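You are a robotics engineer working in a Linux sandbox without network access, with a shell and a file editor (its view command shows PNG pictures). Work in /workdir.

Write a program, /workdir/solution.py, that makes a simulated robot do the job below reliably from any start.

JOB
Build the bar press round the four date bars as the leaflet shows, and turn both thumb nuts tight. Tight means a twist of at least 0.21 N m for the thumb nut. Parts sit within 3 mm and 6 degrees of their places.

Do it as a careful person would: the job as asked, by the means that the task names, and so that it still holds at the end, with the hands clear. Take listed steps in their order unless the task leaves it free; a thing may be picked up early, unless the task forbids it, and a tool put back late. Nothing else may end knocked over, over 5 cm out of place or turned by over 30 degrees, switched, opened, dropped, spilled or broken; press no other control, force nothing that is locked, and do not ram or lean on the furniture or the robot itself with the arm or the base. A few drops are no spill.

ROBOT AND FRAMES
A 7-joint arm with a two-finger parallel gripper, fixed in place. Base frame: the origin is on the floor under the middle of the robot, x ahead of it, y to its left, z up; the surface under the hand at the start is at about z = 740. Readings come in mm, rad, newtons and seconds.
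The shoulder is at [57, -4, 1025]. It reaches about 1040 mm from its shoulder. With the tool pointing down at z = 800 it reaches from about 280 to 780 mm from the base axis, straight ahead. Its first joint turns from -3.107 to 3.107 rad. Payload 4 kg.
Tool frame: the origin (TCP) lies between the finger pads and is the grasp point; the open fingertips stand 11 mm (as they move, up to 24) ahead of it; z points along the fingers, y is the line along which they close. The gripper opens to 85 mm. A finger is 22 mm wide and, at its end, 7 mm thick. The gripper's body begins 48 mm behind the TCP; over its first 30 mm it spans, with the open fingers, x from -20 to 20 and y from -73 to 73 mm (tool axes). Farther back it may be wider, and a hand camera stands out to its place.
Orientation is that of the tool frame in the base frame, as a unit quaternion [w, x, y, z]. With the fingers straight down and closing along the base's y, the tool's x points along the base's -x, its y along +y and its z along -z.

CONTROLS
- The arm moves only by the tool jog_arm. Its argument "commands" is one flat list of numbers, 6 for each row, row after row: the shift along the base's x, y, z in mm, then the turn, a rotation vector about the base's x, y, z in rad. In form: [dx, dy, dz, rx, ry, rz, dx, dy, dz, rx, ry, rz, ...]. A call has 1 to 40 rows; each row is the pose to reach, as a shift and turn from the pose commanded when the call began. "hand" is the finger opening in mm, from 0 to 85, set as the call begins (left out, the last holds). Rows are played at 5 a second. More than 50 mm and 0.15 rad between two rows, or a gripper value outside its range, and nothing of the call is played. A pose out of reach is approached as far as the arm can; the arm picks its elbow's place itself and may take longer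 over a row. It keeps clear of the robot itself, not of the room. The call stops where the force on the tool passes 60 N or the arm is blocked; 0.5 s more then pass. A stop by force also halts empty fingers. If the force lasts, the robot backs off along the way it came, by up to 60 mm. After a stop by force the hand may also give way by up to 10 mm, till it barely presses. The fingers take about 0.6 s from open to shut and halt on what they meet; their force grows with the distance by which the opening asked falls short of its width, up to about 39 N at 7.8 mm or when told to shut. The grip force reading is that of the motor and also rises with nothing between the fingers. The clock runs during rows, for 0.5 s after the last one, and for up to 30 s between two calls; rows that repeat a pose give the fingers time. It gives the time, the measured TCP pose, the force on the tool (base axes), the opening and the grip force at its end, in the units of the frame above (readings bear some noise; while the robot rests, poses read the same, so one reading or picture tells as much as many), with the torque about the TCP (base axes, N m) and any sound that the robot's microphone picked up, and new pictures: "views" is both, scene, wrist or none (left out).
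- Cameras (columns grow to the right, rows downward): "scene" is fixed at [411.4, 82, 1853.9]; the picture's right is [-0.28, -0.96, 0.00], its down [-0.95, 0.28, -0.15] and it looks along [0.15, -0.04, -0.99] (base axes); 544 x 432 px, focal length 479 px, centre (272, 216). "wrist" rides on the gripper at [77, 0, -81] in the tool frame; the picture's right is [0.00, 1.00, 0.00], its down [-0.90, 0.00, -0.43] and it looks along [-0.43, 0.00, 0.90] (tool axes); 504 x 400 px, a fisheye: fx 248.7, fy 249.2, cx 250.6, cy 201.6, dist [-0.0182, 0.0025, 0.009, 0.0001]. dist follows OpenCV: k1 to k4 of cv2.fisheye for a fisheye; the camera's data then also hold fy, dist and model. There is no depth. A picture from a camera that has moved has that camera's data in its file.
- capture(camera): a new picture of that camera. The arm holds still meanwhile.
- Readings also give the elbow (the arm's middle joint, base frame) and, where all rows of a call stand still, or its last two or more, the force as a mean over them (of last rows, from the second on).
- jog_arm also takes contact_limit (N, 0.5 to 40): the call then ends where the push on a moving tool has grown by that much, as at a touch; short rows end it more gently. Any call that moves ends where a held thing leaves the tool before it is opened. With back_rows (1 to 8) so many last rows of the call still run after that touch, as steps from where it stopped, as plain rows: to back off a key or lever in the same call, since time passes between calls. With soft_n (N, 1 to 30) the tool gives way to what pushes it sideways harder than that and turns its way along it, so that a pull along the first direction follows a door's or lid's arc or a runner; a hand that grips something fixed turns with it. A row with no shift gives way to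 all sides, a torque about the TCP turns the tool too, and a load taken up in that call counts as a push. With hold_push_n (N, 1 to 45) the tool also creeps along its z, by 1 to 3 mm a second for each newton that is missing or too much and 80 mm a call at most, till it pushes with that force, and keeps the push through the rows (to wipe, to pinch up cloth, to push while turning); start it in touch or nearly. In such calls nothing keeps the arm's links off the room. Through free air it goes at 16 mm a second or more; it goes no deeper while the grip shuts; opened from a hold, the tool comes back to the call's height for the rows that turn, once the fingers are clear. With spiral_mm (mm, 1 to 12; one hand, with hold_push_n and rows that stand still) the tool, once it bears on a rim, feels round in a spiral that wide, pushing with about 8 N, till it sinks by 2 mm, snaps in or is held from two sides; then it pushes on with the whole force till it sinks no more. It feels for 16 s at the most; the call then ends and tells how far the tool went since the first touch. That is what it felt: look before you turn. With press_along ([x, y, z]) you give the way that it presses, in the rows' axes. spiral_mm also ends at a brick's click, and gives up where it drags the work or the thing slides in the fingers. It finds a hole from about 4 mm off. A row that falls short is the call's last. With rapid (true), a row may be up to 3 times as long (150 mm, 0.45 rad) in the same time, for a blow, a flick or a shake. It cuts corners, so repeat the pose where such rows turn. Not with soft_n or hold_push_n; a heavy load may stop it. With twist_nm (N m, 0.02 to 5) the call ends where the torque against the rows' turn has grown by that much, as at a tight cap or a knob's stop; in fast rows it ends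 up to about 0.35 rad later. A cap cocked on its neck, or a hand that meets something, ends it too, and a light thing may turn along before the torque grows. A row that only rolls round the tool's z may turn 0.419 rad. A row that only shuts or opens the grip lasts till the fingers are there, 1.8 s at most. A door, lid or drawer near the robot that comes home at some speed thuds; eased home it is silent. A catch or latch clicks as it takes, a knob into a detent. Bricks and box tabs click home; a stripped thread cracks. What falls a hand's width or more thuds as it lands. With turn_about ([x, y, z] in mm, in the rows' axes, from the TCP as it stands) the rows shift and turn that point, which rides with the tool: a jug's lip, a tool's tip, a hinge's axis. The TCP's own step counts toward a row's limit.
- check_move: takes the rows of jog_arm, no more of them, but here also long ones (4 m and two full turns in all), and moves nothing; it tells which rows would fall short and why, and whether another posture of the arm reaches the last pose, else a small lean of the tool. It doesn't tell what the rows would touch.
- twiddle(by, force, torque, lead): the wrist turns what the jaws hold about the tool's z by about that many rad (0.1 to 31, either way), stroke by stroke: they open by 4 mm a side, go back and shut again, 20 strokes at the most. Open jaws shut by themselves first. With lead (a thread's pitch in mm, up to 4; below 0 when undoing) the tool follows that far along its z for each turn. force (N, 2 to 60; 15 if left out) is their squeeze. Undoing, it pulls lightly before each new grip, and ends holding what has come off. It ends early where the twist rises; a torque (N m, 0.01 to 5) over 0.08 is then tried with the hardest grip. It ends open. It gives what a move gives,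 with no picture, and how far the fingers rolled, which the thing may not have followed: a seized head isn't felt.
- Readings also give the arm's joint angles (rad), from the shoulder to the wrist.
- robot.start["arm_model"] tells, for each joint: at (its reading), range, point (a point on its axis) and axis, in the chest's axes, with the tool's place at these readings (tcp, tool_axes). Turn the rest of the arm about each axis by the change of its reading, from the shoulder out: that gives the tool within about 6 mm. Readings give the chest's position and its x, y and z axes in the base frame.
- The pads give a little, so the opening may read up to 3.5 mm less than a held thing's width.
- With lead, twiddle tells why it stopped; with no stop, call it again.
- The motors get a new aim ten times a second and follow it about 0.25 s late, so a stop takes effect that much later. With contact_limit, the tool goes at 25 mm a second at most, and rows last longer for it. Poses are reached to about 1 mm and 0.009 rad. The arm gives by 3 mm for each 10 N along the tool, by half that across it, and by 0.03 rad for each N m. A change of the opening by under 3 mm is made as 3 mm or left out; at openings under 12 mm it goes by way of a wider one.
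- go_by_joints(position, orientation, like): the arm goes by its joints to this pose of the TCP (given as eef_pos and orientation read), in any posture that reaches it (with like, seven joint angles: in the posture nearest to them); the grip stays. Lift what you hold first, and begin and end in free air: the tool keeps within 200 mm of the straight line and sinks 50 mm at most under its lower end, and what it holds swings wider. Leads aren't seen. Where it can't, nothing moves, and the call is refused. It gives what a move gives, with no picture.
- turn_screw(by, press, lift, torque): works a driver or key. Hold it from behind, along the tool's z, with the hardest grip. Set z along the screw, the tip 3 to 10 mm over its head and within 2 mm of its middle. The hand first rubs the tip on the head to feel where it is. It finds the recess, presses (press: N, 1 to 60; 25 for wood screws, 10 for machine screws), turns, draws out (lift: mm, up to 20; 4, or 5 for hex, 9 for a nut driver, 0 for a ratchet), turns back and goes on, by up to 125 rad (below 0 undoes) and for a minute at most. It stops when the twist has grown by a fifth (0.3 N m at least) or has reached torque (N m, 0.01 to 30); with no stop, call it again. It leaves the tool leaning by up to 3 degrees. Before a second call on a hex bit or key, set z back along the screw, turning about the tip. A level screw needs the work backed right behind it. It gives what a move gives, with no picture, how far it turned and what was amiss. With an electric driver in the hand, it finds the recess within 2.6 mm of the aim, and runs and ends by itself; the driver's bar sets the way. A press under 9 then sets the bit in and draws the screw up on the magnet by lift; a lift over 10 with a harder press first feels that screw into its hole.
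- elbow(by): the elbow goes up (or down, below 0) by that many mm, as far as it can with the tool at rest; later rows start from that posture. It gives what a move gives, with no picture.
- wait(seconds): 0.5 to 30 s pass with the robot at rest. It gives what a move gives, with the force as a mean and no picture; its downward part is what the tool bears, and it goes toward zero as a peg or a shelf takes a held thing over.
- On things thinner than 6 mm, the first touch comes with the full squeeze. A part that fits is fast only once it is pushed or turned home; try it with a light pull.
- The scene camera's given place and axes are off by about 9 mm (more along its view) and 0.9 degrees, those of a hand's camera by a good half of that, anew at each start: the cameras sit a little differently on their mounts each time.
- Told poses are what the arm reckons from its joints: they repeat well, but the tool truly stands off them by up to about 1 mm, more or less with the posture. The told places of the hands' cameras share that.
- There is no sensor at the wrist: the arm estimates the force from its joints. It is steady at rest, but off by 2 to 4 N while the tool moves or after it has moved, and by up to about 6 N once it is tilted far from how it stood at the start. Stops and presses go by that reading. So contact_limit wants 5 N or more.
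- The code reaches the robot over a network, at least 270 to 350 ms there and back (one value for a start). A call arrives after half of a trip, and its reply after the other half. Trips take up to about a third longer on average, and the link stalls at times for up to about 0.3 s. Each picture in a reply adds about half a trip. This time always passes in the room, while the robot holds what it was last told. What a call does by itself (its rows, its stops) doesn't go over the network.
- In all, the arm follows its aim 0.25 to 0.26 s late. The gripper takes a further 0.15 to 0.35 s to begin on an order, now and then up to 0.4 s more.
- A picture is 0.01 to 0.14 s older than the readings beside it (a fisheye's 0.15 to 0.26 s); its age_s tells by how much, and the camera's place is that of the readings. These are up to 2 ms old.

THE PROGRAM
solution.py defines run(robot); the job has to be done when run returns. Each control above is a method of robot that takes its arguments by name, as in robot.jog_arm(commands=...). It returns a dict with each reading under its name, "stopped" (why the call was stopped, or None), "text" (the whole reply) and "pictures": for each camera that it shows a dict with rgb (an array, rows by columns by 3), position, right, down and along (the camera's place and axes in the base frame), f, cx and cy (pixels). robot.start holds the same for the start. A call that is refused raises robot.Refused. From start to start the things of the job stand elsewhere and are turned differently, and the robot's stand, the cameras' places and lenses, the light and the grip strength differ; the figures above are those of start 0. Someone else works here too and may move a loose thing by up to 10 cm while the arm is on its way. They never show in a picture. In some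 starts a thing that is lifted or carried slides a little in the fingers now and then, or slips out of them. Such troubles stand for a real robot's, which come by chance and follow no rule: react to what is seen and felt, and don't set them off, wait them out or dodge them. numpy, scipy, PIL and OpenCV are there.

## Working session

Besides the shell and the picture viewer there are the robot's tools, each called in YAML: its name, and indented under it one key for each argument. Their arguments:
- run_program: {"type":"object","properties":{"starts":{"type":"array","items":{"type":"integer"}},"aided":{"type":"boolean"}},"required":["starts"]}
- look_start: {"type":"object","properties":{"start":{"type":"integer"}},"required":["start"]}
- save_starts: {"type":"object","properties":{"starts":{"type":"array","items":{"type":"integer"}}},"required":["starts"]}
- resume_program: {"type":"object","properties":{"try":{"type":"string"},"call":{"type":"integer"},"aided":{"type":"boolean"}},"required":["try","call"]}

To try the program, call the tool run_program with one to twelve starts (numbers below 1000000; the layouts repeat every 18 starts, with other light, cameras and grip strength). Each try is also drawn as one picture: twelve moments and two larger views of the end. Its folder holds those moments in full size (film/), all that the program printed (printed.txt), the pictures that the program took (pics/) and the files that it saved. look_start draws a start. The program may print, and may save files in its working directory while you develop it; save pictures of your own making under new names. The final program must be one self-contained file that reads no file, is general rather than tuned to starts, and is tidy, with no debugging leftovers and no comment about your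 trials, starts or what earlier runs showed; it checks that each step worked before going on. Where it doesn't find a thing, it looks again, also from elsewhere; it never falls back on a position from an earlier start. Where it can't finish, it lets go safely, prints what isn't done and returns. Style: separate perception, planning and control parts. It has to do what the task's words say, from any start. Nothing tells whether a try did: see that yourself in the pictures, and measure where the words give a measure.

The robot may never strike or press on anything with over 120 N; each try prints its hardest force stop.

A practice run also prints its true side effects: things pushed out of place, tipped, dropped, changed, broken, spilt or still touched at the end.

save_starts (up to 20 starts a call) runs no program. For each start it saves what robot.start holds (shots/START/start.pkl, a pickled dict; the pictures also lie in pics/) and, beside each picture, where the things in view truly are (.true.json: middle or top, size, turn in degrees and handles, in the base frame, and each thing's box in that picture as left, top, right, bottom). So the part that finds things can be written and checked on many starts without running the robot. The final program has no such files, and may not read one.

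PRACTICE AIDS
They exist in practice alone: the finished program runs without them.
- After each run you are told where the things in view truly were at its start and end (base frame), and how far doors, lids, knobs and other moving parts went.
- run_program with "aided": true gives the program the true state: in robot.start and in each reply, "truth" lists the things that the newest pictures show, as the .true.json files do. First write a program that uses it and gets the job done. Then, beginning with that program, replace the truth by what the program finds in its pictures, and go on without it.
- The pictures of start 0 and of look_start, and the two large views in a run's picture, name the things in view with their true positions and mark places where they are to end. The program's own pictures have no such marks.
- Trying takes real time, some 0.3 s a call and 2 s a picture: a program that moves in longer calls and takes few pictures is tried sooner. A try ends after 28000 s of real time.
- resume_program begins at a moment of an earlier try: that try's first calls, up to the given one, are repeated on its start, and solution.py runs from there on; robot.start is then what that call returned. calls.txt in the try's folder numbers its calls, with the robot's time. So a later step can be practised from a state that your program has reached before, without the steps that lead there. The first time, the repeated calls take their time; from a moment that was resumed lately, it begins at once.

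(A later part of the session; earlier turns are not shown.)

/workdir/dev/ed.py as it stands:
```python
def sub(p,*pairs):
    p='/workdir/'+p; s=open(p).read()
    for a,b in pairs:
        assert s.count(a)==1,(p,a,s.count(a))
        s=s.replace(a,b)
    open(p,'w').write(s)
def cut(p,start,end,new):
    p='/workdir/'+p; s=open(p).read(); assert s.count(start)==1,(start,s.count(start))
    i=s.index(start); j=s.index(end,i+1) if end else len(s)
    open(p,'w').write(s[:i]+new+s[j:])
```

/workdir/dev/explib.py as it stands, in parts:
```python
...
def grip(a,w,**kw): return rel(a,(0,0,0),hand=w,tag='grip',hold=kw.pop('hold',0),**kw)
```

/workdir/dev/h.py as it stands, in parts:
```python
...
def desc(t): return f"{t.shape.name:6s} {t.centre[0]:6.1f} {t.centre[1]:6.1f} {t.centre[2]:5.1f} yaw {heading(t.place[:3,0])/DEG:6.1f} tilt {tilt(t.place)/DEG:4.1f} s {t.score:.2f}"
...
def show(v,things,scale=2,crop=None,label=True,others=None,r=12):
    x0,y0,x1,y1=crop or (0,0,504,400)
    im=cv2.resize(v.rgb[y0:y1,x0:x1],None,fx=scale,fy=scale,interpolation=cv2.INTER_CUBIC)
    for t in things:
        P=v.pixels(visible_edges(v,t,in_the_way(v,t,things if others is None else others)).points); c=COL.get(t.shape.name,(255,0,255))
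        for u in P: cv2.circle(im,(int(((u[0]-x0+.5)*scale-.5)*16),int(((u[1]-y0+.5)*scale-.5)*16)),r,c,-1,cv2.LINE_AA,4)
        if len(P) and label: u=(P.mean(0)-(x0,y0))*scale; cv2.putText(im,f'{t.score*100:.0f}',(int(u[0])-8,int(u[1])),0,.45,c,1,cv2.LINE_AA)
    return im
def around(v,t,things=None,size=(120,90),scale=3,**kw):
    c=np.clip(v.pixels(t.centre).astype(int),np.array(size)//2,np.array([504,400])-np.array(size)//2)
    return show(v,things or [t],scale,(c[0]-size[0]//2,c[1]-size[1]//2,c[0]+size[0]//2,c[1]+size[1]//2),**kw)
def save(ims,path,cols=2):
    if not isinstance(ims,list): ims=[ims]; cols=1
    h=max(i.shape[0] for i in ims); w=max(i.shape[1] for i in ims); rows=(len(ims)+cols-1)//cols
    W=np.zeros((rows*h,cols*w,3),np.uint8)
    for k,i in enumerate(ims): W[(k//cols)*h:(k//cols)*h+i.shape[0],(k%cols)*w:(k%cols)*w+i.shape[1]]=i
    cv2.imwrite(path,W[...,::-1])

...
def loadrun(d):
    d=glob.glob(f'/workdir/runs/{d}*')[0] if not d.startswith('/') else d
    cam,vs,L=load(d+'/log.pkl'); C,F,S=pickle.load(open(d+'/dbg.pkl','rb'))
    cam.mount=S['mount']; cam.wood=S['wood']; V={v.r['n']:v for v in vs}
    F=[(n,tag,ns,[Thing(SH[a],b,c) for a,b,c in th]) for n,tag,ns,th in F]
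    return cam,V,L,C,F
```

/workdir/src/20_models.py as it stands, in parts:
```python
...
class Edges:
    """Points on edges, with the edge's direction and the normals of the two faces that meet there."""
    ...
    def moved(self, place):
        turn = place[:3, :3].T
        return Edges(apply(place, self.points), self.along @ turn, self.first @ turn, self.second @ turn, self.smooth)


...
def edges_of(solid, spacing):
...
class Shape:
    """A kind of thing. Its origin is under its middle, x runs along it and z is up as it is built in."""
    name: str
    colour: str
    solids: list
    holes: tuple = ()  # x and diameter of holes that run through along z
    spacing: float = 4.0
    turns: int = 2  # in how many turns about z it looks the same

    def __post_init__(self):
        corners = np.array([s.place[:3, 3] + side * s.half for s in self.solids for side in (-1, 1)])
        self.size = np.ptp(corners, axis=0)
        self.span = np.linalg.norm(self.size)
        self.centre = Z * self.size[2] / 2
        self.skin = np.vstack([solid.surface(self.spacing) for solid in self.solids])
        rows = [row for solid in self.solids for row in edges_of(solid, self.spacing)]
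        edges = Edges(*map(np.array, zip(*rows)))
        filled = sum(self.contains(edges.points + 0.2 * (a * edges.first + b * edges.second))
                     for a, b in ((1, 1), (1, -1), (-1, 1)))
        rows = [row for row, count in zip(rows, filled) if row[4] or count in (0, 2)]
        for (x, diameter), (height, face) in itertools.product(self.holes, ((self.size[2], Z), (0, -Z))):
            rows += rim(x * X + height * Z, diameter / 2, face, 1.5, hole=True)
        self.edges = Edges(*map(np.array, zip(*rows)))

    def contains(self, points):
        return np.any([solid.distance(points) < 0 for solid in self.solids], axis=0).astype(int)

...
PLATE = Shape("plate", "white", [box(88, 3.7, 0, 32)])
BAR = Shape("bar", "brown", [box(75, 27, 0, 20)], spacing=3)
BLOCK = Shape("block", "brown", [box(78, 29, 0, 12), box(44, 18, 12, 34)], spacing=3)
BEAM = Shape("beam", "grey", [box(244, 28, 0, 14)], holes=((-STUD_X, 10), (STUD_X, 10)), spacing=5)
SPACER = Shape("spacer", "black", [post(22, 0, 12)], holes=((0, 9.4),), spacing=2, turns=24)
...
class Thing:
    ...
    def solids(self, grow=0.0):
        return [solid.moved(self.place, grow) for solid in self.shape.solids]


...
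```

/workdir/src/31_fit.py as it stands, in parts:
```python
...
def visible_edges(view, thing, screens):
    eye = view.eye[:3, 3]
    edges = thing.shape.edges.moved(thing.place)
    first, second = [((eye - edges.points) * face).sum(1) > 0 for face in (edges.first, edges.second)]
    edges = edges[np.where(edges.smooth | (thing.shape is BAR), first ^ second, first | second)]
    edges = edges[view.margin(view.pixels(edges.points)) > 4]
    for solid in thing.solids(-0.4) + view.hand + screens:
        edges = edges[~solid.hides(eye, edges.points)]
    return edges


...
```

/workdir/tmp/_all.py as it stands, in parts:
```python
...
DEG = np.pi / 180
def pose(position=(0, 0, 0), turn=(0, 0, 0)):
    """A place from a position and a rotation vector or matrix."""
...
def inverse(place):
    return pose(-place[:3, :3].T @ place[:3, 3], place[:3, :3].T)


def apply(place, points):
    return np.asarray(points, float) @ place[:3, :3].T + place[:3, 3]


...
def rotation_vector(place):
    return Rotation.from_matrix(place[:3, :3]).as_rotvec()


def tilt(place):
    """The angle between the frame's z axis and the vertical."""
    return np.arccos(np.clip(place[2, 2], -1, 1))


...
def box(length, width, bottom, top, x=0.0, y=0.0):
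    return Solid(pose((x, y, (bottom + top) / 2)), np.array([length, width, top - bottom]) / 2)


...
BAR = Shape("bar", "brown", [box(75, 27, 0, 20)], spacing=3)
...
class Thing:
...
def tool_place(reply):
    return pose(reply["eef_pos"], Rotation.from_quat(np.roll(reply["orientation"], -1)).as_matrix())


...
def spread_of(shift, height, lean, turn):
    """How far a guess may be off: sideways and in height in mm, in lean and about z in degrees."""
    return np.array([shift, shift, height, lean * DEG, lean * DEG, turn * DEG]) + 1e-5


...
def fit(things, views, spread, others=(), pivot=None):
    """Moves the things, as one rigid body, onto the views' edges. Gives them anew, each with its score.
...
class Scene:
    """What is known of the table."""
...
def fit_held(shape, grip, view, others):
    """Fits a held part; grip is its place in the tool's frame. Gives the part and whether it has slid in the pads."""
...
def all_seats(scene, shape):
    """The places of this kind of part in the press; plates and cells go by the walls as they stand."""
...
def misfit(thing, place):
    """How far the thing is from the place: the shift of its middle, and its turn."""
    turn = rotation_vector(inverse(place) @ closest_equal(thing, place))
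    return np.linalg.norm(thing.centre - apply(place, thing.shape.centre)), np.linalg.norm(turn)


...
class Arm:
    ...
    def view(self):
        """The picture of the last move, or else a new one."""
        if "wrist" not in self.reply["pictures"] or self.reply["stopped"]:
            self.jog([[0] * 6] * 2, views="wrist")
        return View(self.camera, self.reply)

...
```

View /workdir/tmp/a.png

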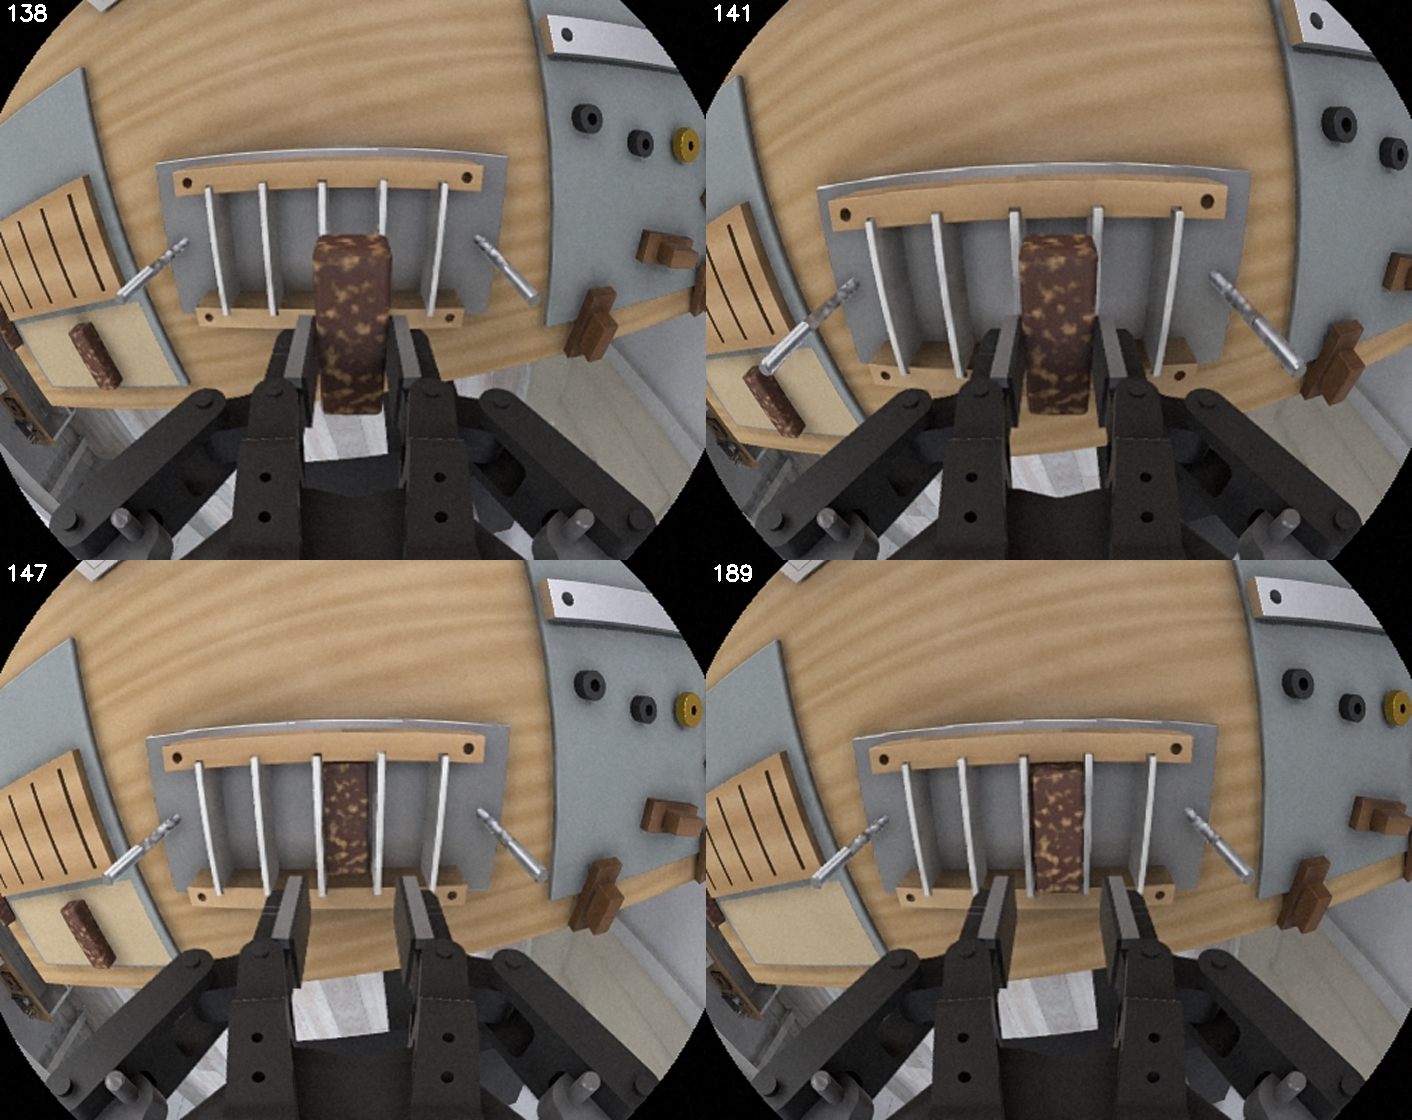

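```bash
cd /workdir/dev; cat > t20.py <<'E'
from h import *
cam,V,L,C,F=loadrun('014_start7')
ims=[]
sett={n:t[0] for n,tag,ns,t in F if tag=='settle'}
b=sett[133]; print(desc(b))
b.place[2,3]=748.2
tool=tool_place(L[135]); grip=inverse(tool)@b.place; grip[1,3]=0
print(grip)
ims.append(show(V[133],[b],5,(190,110,320,290),label=False))
for n in (138,141):
    t=Thing(BAR,V[n].tool@grip); ims.append(show(V[n],[t],5,(190,140,320,320),label=False))
save(ims,'/workdir/tmp/a.png',3)
print([q for q in L[133]['truth'] if 'bar' in q['name']][:1])
E
python3 t20.py
```

```text
bar     440.0  286.5 757.4 yaw   -0.9 tilt  0.0 s 0.71
[[ 1.   -0.   -0.   -0.63]
 [-0.   -1.    0.    0.  ]
 [-0.   -0.   -1.   35.2 ]
 [ 0.    0.    0.    1.  ]]
[{'name': 'date bar', 'centre': [502.0, 508.0, 754.0], 'size': [27.0, 75.0, 20.0], 'yaw': 89.0, 'tilt': 19, 'foot_top_z': [740.0, 768.0]}]
```

View /workdir/tmp/a.png

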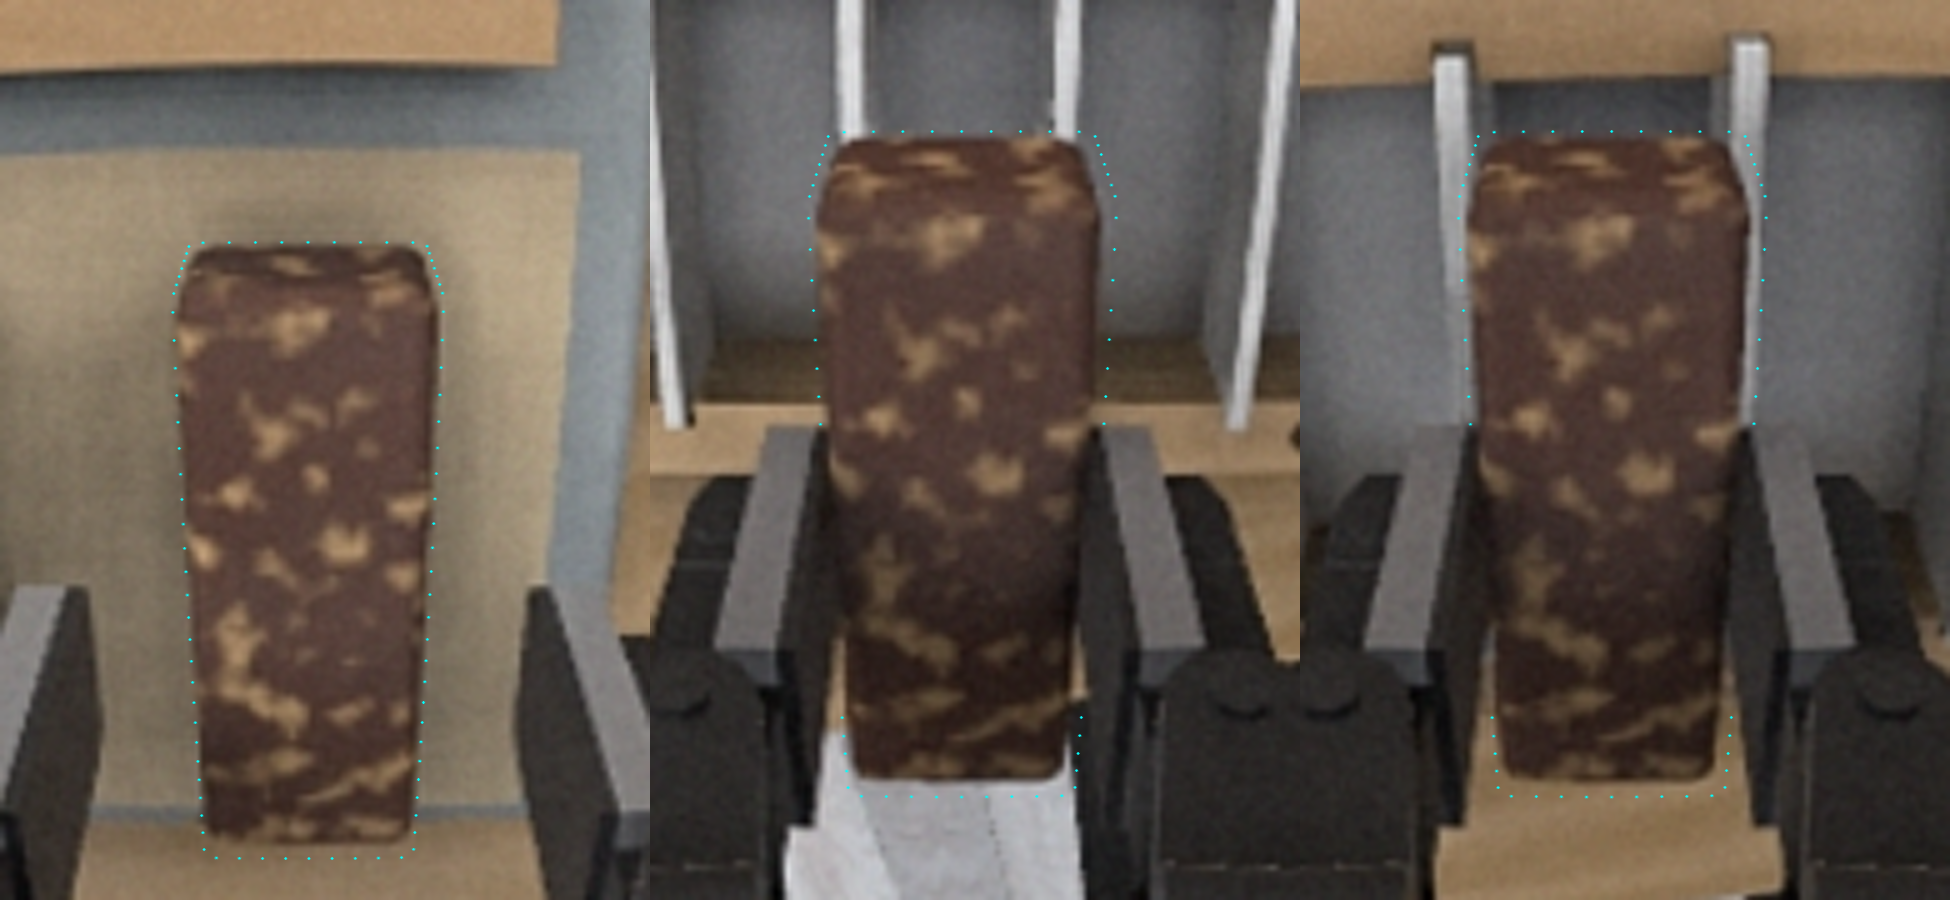

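```bash
cd /workdir/dev; python3 - <<'E'
from ed import *
sub('src/20_models.py',('BAR = Shape("bar", "brown", [box(75, 27, 0, 20)], spacing=3)\n','BAR = Shape("bar", "brown", [box(75, 27, 0, 20)], spacing=3)\nBAR.edges = replace(BAR, solids=[box(73, 25.2, 0.9, 19.1)]).edges  # they are rounded\n'))
E
cat > t21.py <<'E'
from h import *
ims=[]
for run in ('014_start7','013_start7','013_start5','013_start4','014_start4'):
  cam,V,L,C,F=loadrun(run)
  press=None; lastset=None
  for k,(n,tag,ns,t) in enumerate(F):
    if tag=='settle': lastset=(n,t[0])
    if tag=='press': press=t
    if tag=='held' and t[0].shape is BAR:
        n0,b=lastset
        m=[i for i in range(n0,n) if C[i][1].get('hand',0)==24.3][0]
        grip=inverse(tool_place(L[m]))@b.place; grip[1,3]=0; grip[:3,:3]=np.round(grip[:3,:3]) if tilt(b.place)<0.05 else grip[:3,:3]
        r,sl=fit_held(BAR,grip,V[n],press); g=inverse(V[n].tool)@r.place
        print(run,n,'held',sl,round(r.score,2),r.seen,apply(g,BAR.centre)-apply(grip,BAR.centre),rotation_vector(g@inverse(grip))/DEG)
    if tag=='press' and C[n-1][1].get('hand')==33.0:
        sc=Scene(None,None,[],press[0],built=press[1:])
        for seat in all_seats(sc,BAR):
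            g=Thing(BAR,seat)
            a=fit([g],[V[n]],spread_of(1,0.2,0.3,0.7),press)[0]; b=fit([g],[V[n]],spread_of(2,5,5,3),press)[0]
            print(run,n,'seat',round(a.score,2),a.seen,round(b.score,2),misfit(b,seat))
            if a.score>.15 and len(ims)<4: ims.append(around(V[n],a,press+[a],size=(140,140),scale=4))
save(ims,'/workdir/tmp/a.png',4)
E
python3 t21.py
```

```text
014_start7 138 held False 0.0 0 [ 0.  0. -0.] [-0.  0.  0.]
014_start7 140 held False 0.0 0 [-0.  0.  0.] [-0.  0. -0.]
014_start7 141 held False 0.0 0 [-0. -0.  0.] [-0. -0. -0.]
014_start7 144 held False 0.0 0 [-0. -0.  0.] [ 0. -0.  0.]
014_start7 147 seat 0.0 0 0.0 (np.float64(0.0), np.float64(0.0))
014_start7 147 seat 0.0 0 0.0 (np.float64(0.0), np.float64(0.0))
014_start7 147 seat 0.0 0 0.0 (np.float64(0.0), np.float64(0.0))
014_start7 147 seat 0.0 0 0.0 (np.float64(0.0), np.float64(0.0))
014_start7 180 held False 0.0 0 [ 0. -0.  0.] [ 0.  0. -0.]
014_start7 182 held False 0.0 0 [-0.  0. -0.] [ 0. -0. -0.]
014_start7 183 held False 0.0 0 [-0. -0.  0.] [ 0. -0. -0.]
014_start7 186 held False 0.0 0 [0. 0. 0.] [-0.  0. -0.]
014_start7 189 seat 0.0 0 0.0 (np.float64(0.0), np.float64(0.0))
014_start7 189 seat 0.0 0 0.0 (np.float64(0.0), np.float64(0.0))
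014_start7 189 seat 0.0 0 0.0 (np.float64(0.0), np.float64(0.0))
014_start7 189 seat 0.0 0 0.0 (np.float64(0.0), np.float64(0.0))
014_start7 206 held False 0.0 0 [-0. -0.  0.] [ 0. -0.  0.]
014_start7 208 held False 0.0 0 [0. 0. 0.] [-0. -0. -0.]
014_start7 209 held False 0.0 0 [ 0. -0.  0.] [-0.  0.  0.]
014_start7 212 held False 0.0 0 [-0.  0.  0.] [ 0.  0. -0.]
014_start7 215 seat 0.0 0 0.0 (np.float64(0.0), np.float64(0.0))
014_start7 215 seat 0.0 0 0.0 (np.float64(0.0), np.float64(0.0))
014_start7 215 seat 0.0 0 0.0 (np.float64(0.0), np.float64(0.0))
014_start7 215 seat 0.0 0 0.0 (np.float64(0.0), np.float64(0.0))
014_start4 245 held False 0.0 0 [ 0.  0. -0.] [-0.  0.  0.]
014_start4 247 held False 0.0 0 [ 0. -0.  0.] [ 0. -0.  0.]
014_start4 248 held False 0.0 0 [-0. -0. -0.] [ 0.  0. -0.]
014_start4 251 held False 0.0 0 [ 0.  0. -0.] [-0.  0. -0.]
014_start4 254 seat 0.0 0 0.0 (np.float64(0.0), np.float64(0.0))
014_start4 254 seat 0.0 0 0.0 (np.float64(0.0), np.float64(0.0))
014_start4 254 seat 0.0 0 0.0 (np.float64(0.0), np.float64(0.0))
014_start4 254 seat 0.0 0 0.0 (np.float64(0.0), np.float64(0.0))
014_start4 271 held False 0.0 0 [ 0. -0. -0.] [-0.  0.  0.]
014_start4 273 held False 0.0 0 [ 0. -0. -0.] [-0. -0. -0.]
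014_start4 274 held False 0.0 0 [ 0. -0.  0.] [0. 0. 0.]
014_start4 277 held False 0.0 0 [-0.  0.  0.] [ 0.  0. -0.]
014_start4 280 seat 0.0 0 0.0 (np.float64(0.0), np.float64(0.0))
014_start4 280 seat 0.0 0 0.0 (np.float64(0.0), np.float64(0.0))
014_start4 280 seat 0.0 0 0.0 (np.float64(0.0), np.float64(0.0))
014_start4 280 seat 0.0 0 0.0 (np.float64(0.0), np.float64(0.0))
014_start4 289 held False 0.0 0 [ 0. -0. -0.] [-0. -0. -0.]
014_start4 291 held False 0.0 0 [ 0. -0.  0.] [-0.  0.  0.]
014_start4 292 held False 0.0 0 [-0.  0. -0.] [ 0.  0. -0.]
014_start4 293 held False 0.0 0 [ 0. -0.  0.] [ 0. -0.  0.]
014_start4 296 held False 0.0 0 [-0. -0.  0.] [-0.  0. -0.]
014_start4 299 seat 0.0 0 0.0 (np.float64(0.0), np.float64(0.0))
014_start4 299 seat 0.0 0 0.0 (np.float64(0.0), np.float64(0.0))
014_start4 299 seat 0.0 0 0.0 (np.float64(0.0), np.float64(0.0))
014_start4 299 seat 0.0 0 0.0 (np.float64(0.0), np.float64(0.0))Traceback (most recent call last):
  File "/workdir/dev/t21.py", line 22, in <module>
    save(ims,'/workdir/tmp/a.png',4)
    ~~~~^^^^^^^^^^^^^^^^^^^^^^^^^^^^
  File "/workdir/dev/h.py", line 38, in save
    h=max(i.shape[0] for i in ims); w=max(i.shape[1] for i in ims); rows=(len(ims)+cols-1)//cols
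ValueError: max() iterable argument is empty
```

View /workdir/tmp/a.png

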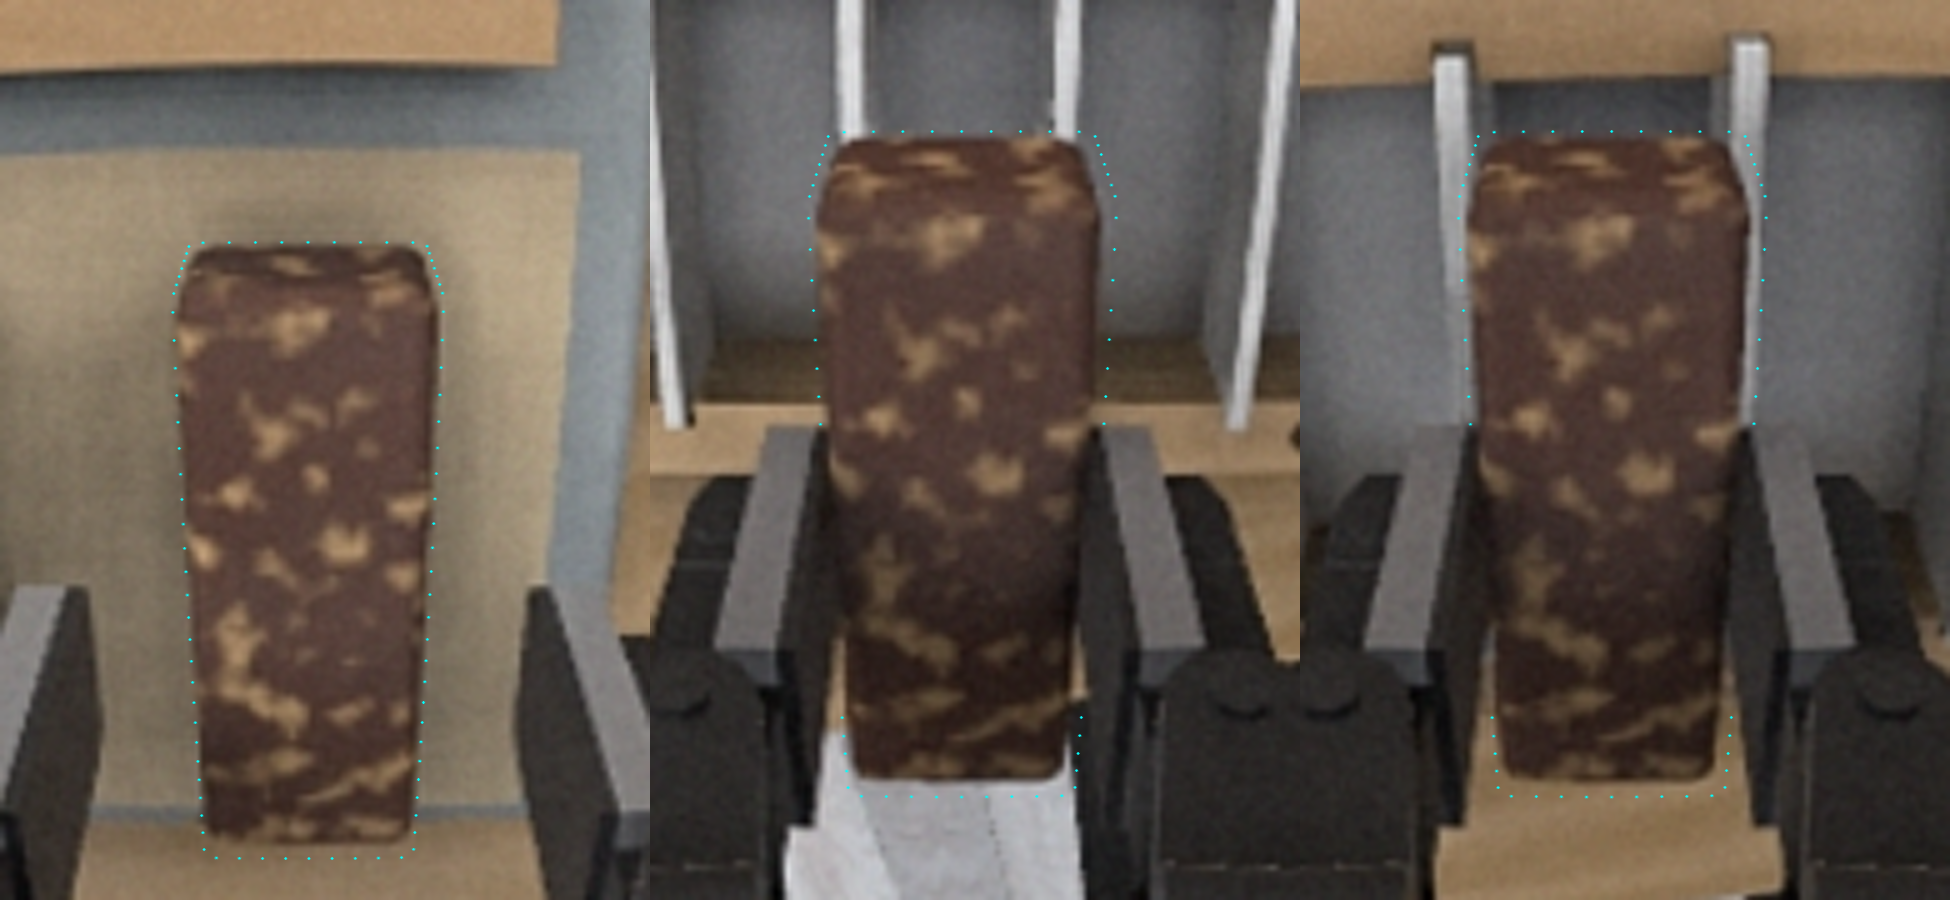

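```bash
cd /workdir/dev; python3 - <<'E'
from ed import *
sub('src/20_models.py',('BAR = Shape("bar", "brown", [box(75, 27, 0, 20)], spacing=3)\nBAR.edges = replace(BAR, solids=[box(73, 25.2, 0.9, 19.1)]).edges  # they are rounded\n','BAR = Shape("bar", "brown", [box(75, 27, 0, 20)], spacing=3, rounding=0.9)\n'),
('    turns: int = 2  # in how many turns about z it looks the same\n','    turns: int = 2  # in how many turns about z it looks the same\n    rounding: float = 0.0  # how far inside of its solids its outline runs\n'),
('for row in edges_of(solid, self.spacing)]\n        edges = Edges(*map(np.array, zip(*rows)))\n        filled = sum(self.contains(edges.points + 0.2 * (a * edges.first + b * edges.second))',
 'for row in edges_of(solid.moved(pose(), -self.rounding), self.spacing)]\n        edges = Edges(*map(np.array, zip(*rows)))\n        filled = sum(self.contains(edges.points + (self.rounding + 0.2) * (a * edges.first + b * edges.second))'))
sub('src/31_fit.py',('thing.solids(-0.4) + view.hand','thing.solids(-0.4 - thing.shape.rounding) + view.hand'))
E
python3 t21.py | awk '$3=="held" || $4>0.12' | cut -c1-110
```

```text
014_start7 138 held False 0.71 58 [-0.03 -0.4  -0.02] [0.01 0.06 0.14]
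014_start7 140 held False 0.72 58 [ 0.02 -0.39 -0.05] [0.05 0.05 0.07]
014_start7 141 held False 0.66 58 [ 0.04 -0.45 -0.02] [ 0.16  0.07 -0.06]
014_start7 144 held False 0.58 57 [-0.05 -0.13 -0.18] [-0.15 -0.17  0.06]
014_start7 147 seat 0.44 67 0.49 (np.float64(2.620407588149182), np.float64(0.0346945663820052))
014_start7 147 seat 0.13 60 0.13 (np.float64(1.084188330085061), np.float64(0.044505637146482))
014_start7 180 held False 0.63 58 [-0.54 -0.34  0.07] [0.11 0.14 0.18]
014_start7 182 held False 0.65 58 [-0.5  -0.4   0.05] [0.09 0.16 0.04]
014_start7 183 held False 0.58 58 [-0.44 -0.41  0.04] [ 0.04  0.21 -0.03]
014_start7 186 held False 0.55 58 [-0.38 -0.18  0.01] [-0.04  0.04  0.12]
014_start7 189 seat 0.34 63 0.52 (np.float64(10.812348039876978), np.float64(0.023662146847545747))
014_start7 189 seat 0.13 35 0.17 (np.float64(6.561313917696398), np.float64(0.049892417447587836))
014_start7 206 held False 0.24 64 [0.19 0.31 0.09] [-0.22  0.04  0.19]
014_start7 208 held False 0.22 64 [0.33 0.03 0.06] [-0.03  0.02 -0.01]
014_start7 209 held False 0.23 64 [0.22 0.19 0.08] [-0.16  0.04  0.21]
014_start7 212 held False 0.28 65 [0.18 0.68 0.1 ] [-0.49  0.02  0.23]
014_start7 215 seat 0.39 76 0.57 (np.float64(12.915490891774517), np.float64(0.10318261945551878))
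014_start7 215 seat 0.49 76 0.51 (np.float64(3.7694897852309612), np.float64(0.053012166275218445))
014_start4 245 held False 0.62 56 [ 0.21 -0.2   0.1 ] [ 0.03  0.07 -0.22]
014_start4 247 held False 0.63 56 [ 0.18 -0.18  0.13] [ 0.    0.09 -0.22]
014_start4 248 held False 0.62 56 [ 0.22 -0.21  0.16] [ 0.03  0.16 -0.28]
014_start4 251 held False 0.57 55 [ 0.2  -0.09  0.14] [ 0.16  0.08 -0.01]
014_start4 254 seat 0.31 62 0.35 (np.float64(5.555158859909182), np.float64(0.10471010782973536))
014_start4 254 seat 0.2 33 0.19 (np.float64(1.4684405974880952), np.float64(0.014436833059591625))
014_start4 271 held False 0.5 56 [ 0.11 -0.02 -0.12] [-0.23 -0.04  0.01]
014_start4 273 held False 0.58 57 [-0.54 -0.1  -0.1 ] [-0.03 -0.01 -0.18]
014_start4 274 held False 0.51 57 [-0.65 -0.03 -0.05] [-0.13 -0.02 -0.09]
014_start4 277 held True 0.52 56 [ 1.91  0.28 -0.07] [-0.09  4.06  0.14]
014_start4 280 seat 0.35 62 0.51 (np.float64(11.680382579372633), np.float64(0.16350033005282028))
014_start4 280 seat 0.16 33 0.17 (np.float64(1.9951423694933488), np.float64(0.005010099550363093))
014_start4 289 held False 0.5 56 [ 0.16 -0.03 -0.02] [-0.24  0.07 -0.02]
014_start4 291 held False 0.49 56 [ 0.16  0.01 -0.04] [-0.26  0.04  0.03]
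014_start4 292 held False 0.57 56 [ 0.29 -0.27 -0.03] [ 0.2  -0.13 -0.37]
014_start4 293 held False 0.53 56 [ 0.27 -0.23 -0.05] [ 0.13 -0.14 -0.32]
014_start4 296 held False 0.48 56 [ 0.15  0.06 -0.02] [-0.26 -0.03  0.15]
014_start4 299 seat 0.18 27 0.0 (np.float64(8.517719723033311), np.float64(0.05077706407445986))
014_start4 299 seat 0.43 68 0.49 (np.float64(6.75545990325731), np.float64(0.020524629298333118))
014_start4 299 seat 0.17 33 0.16 (np.float64(1.6865420778248623), np.float64(0.027920621201727433))
```

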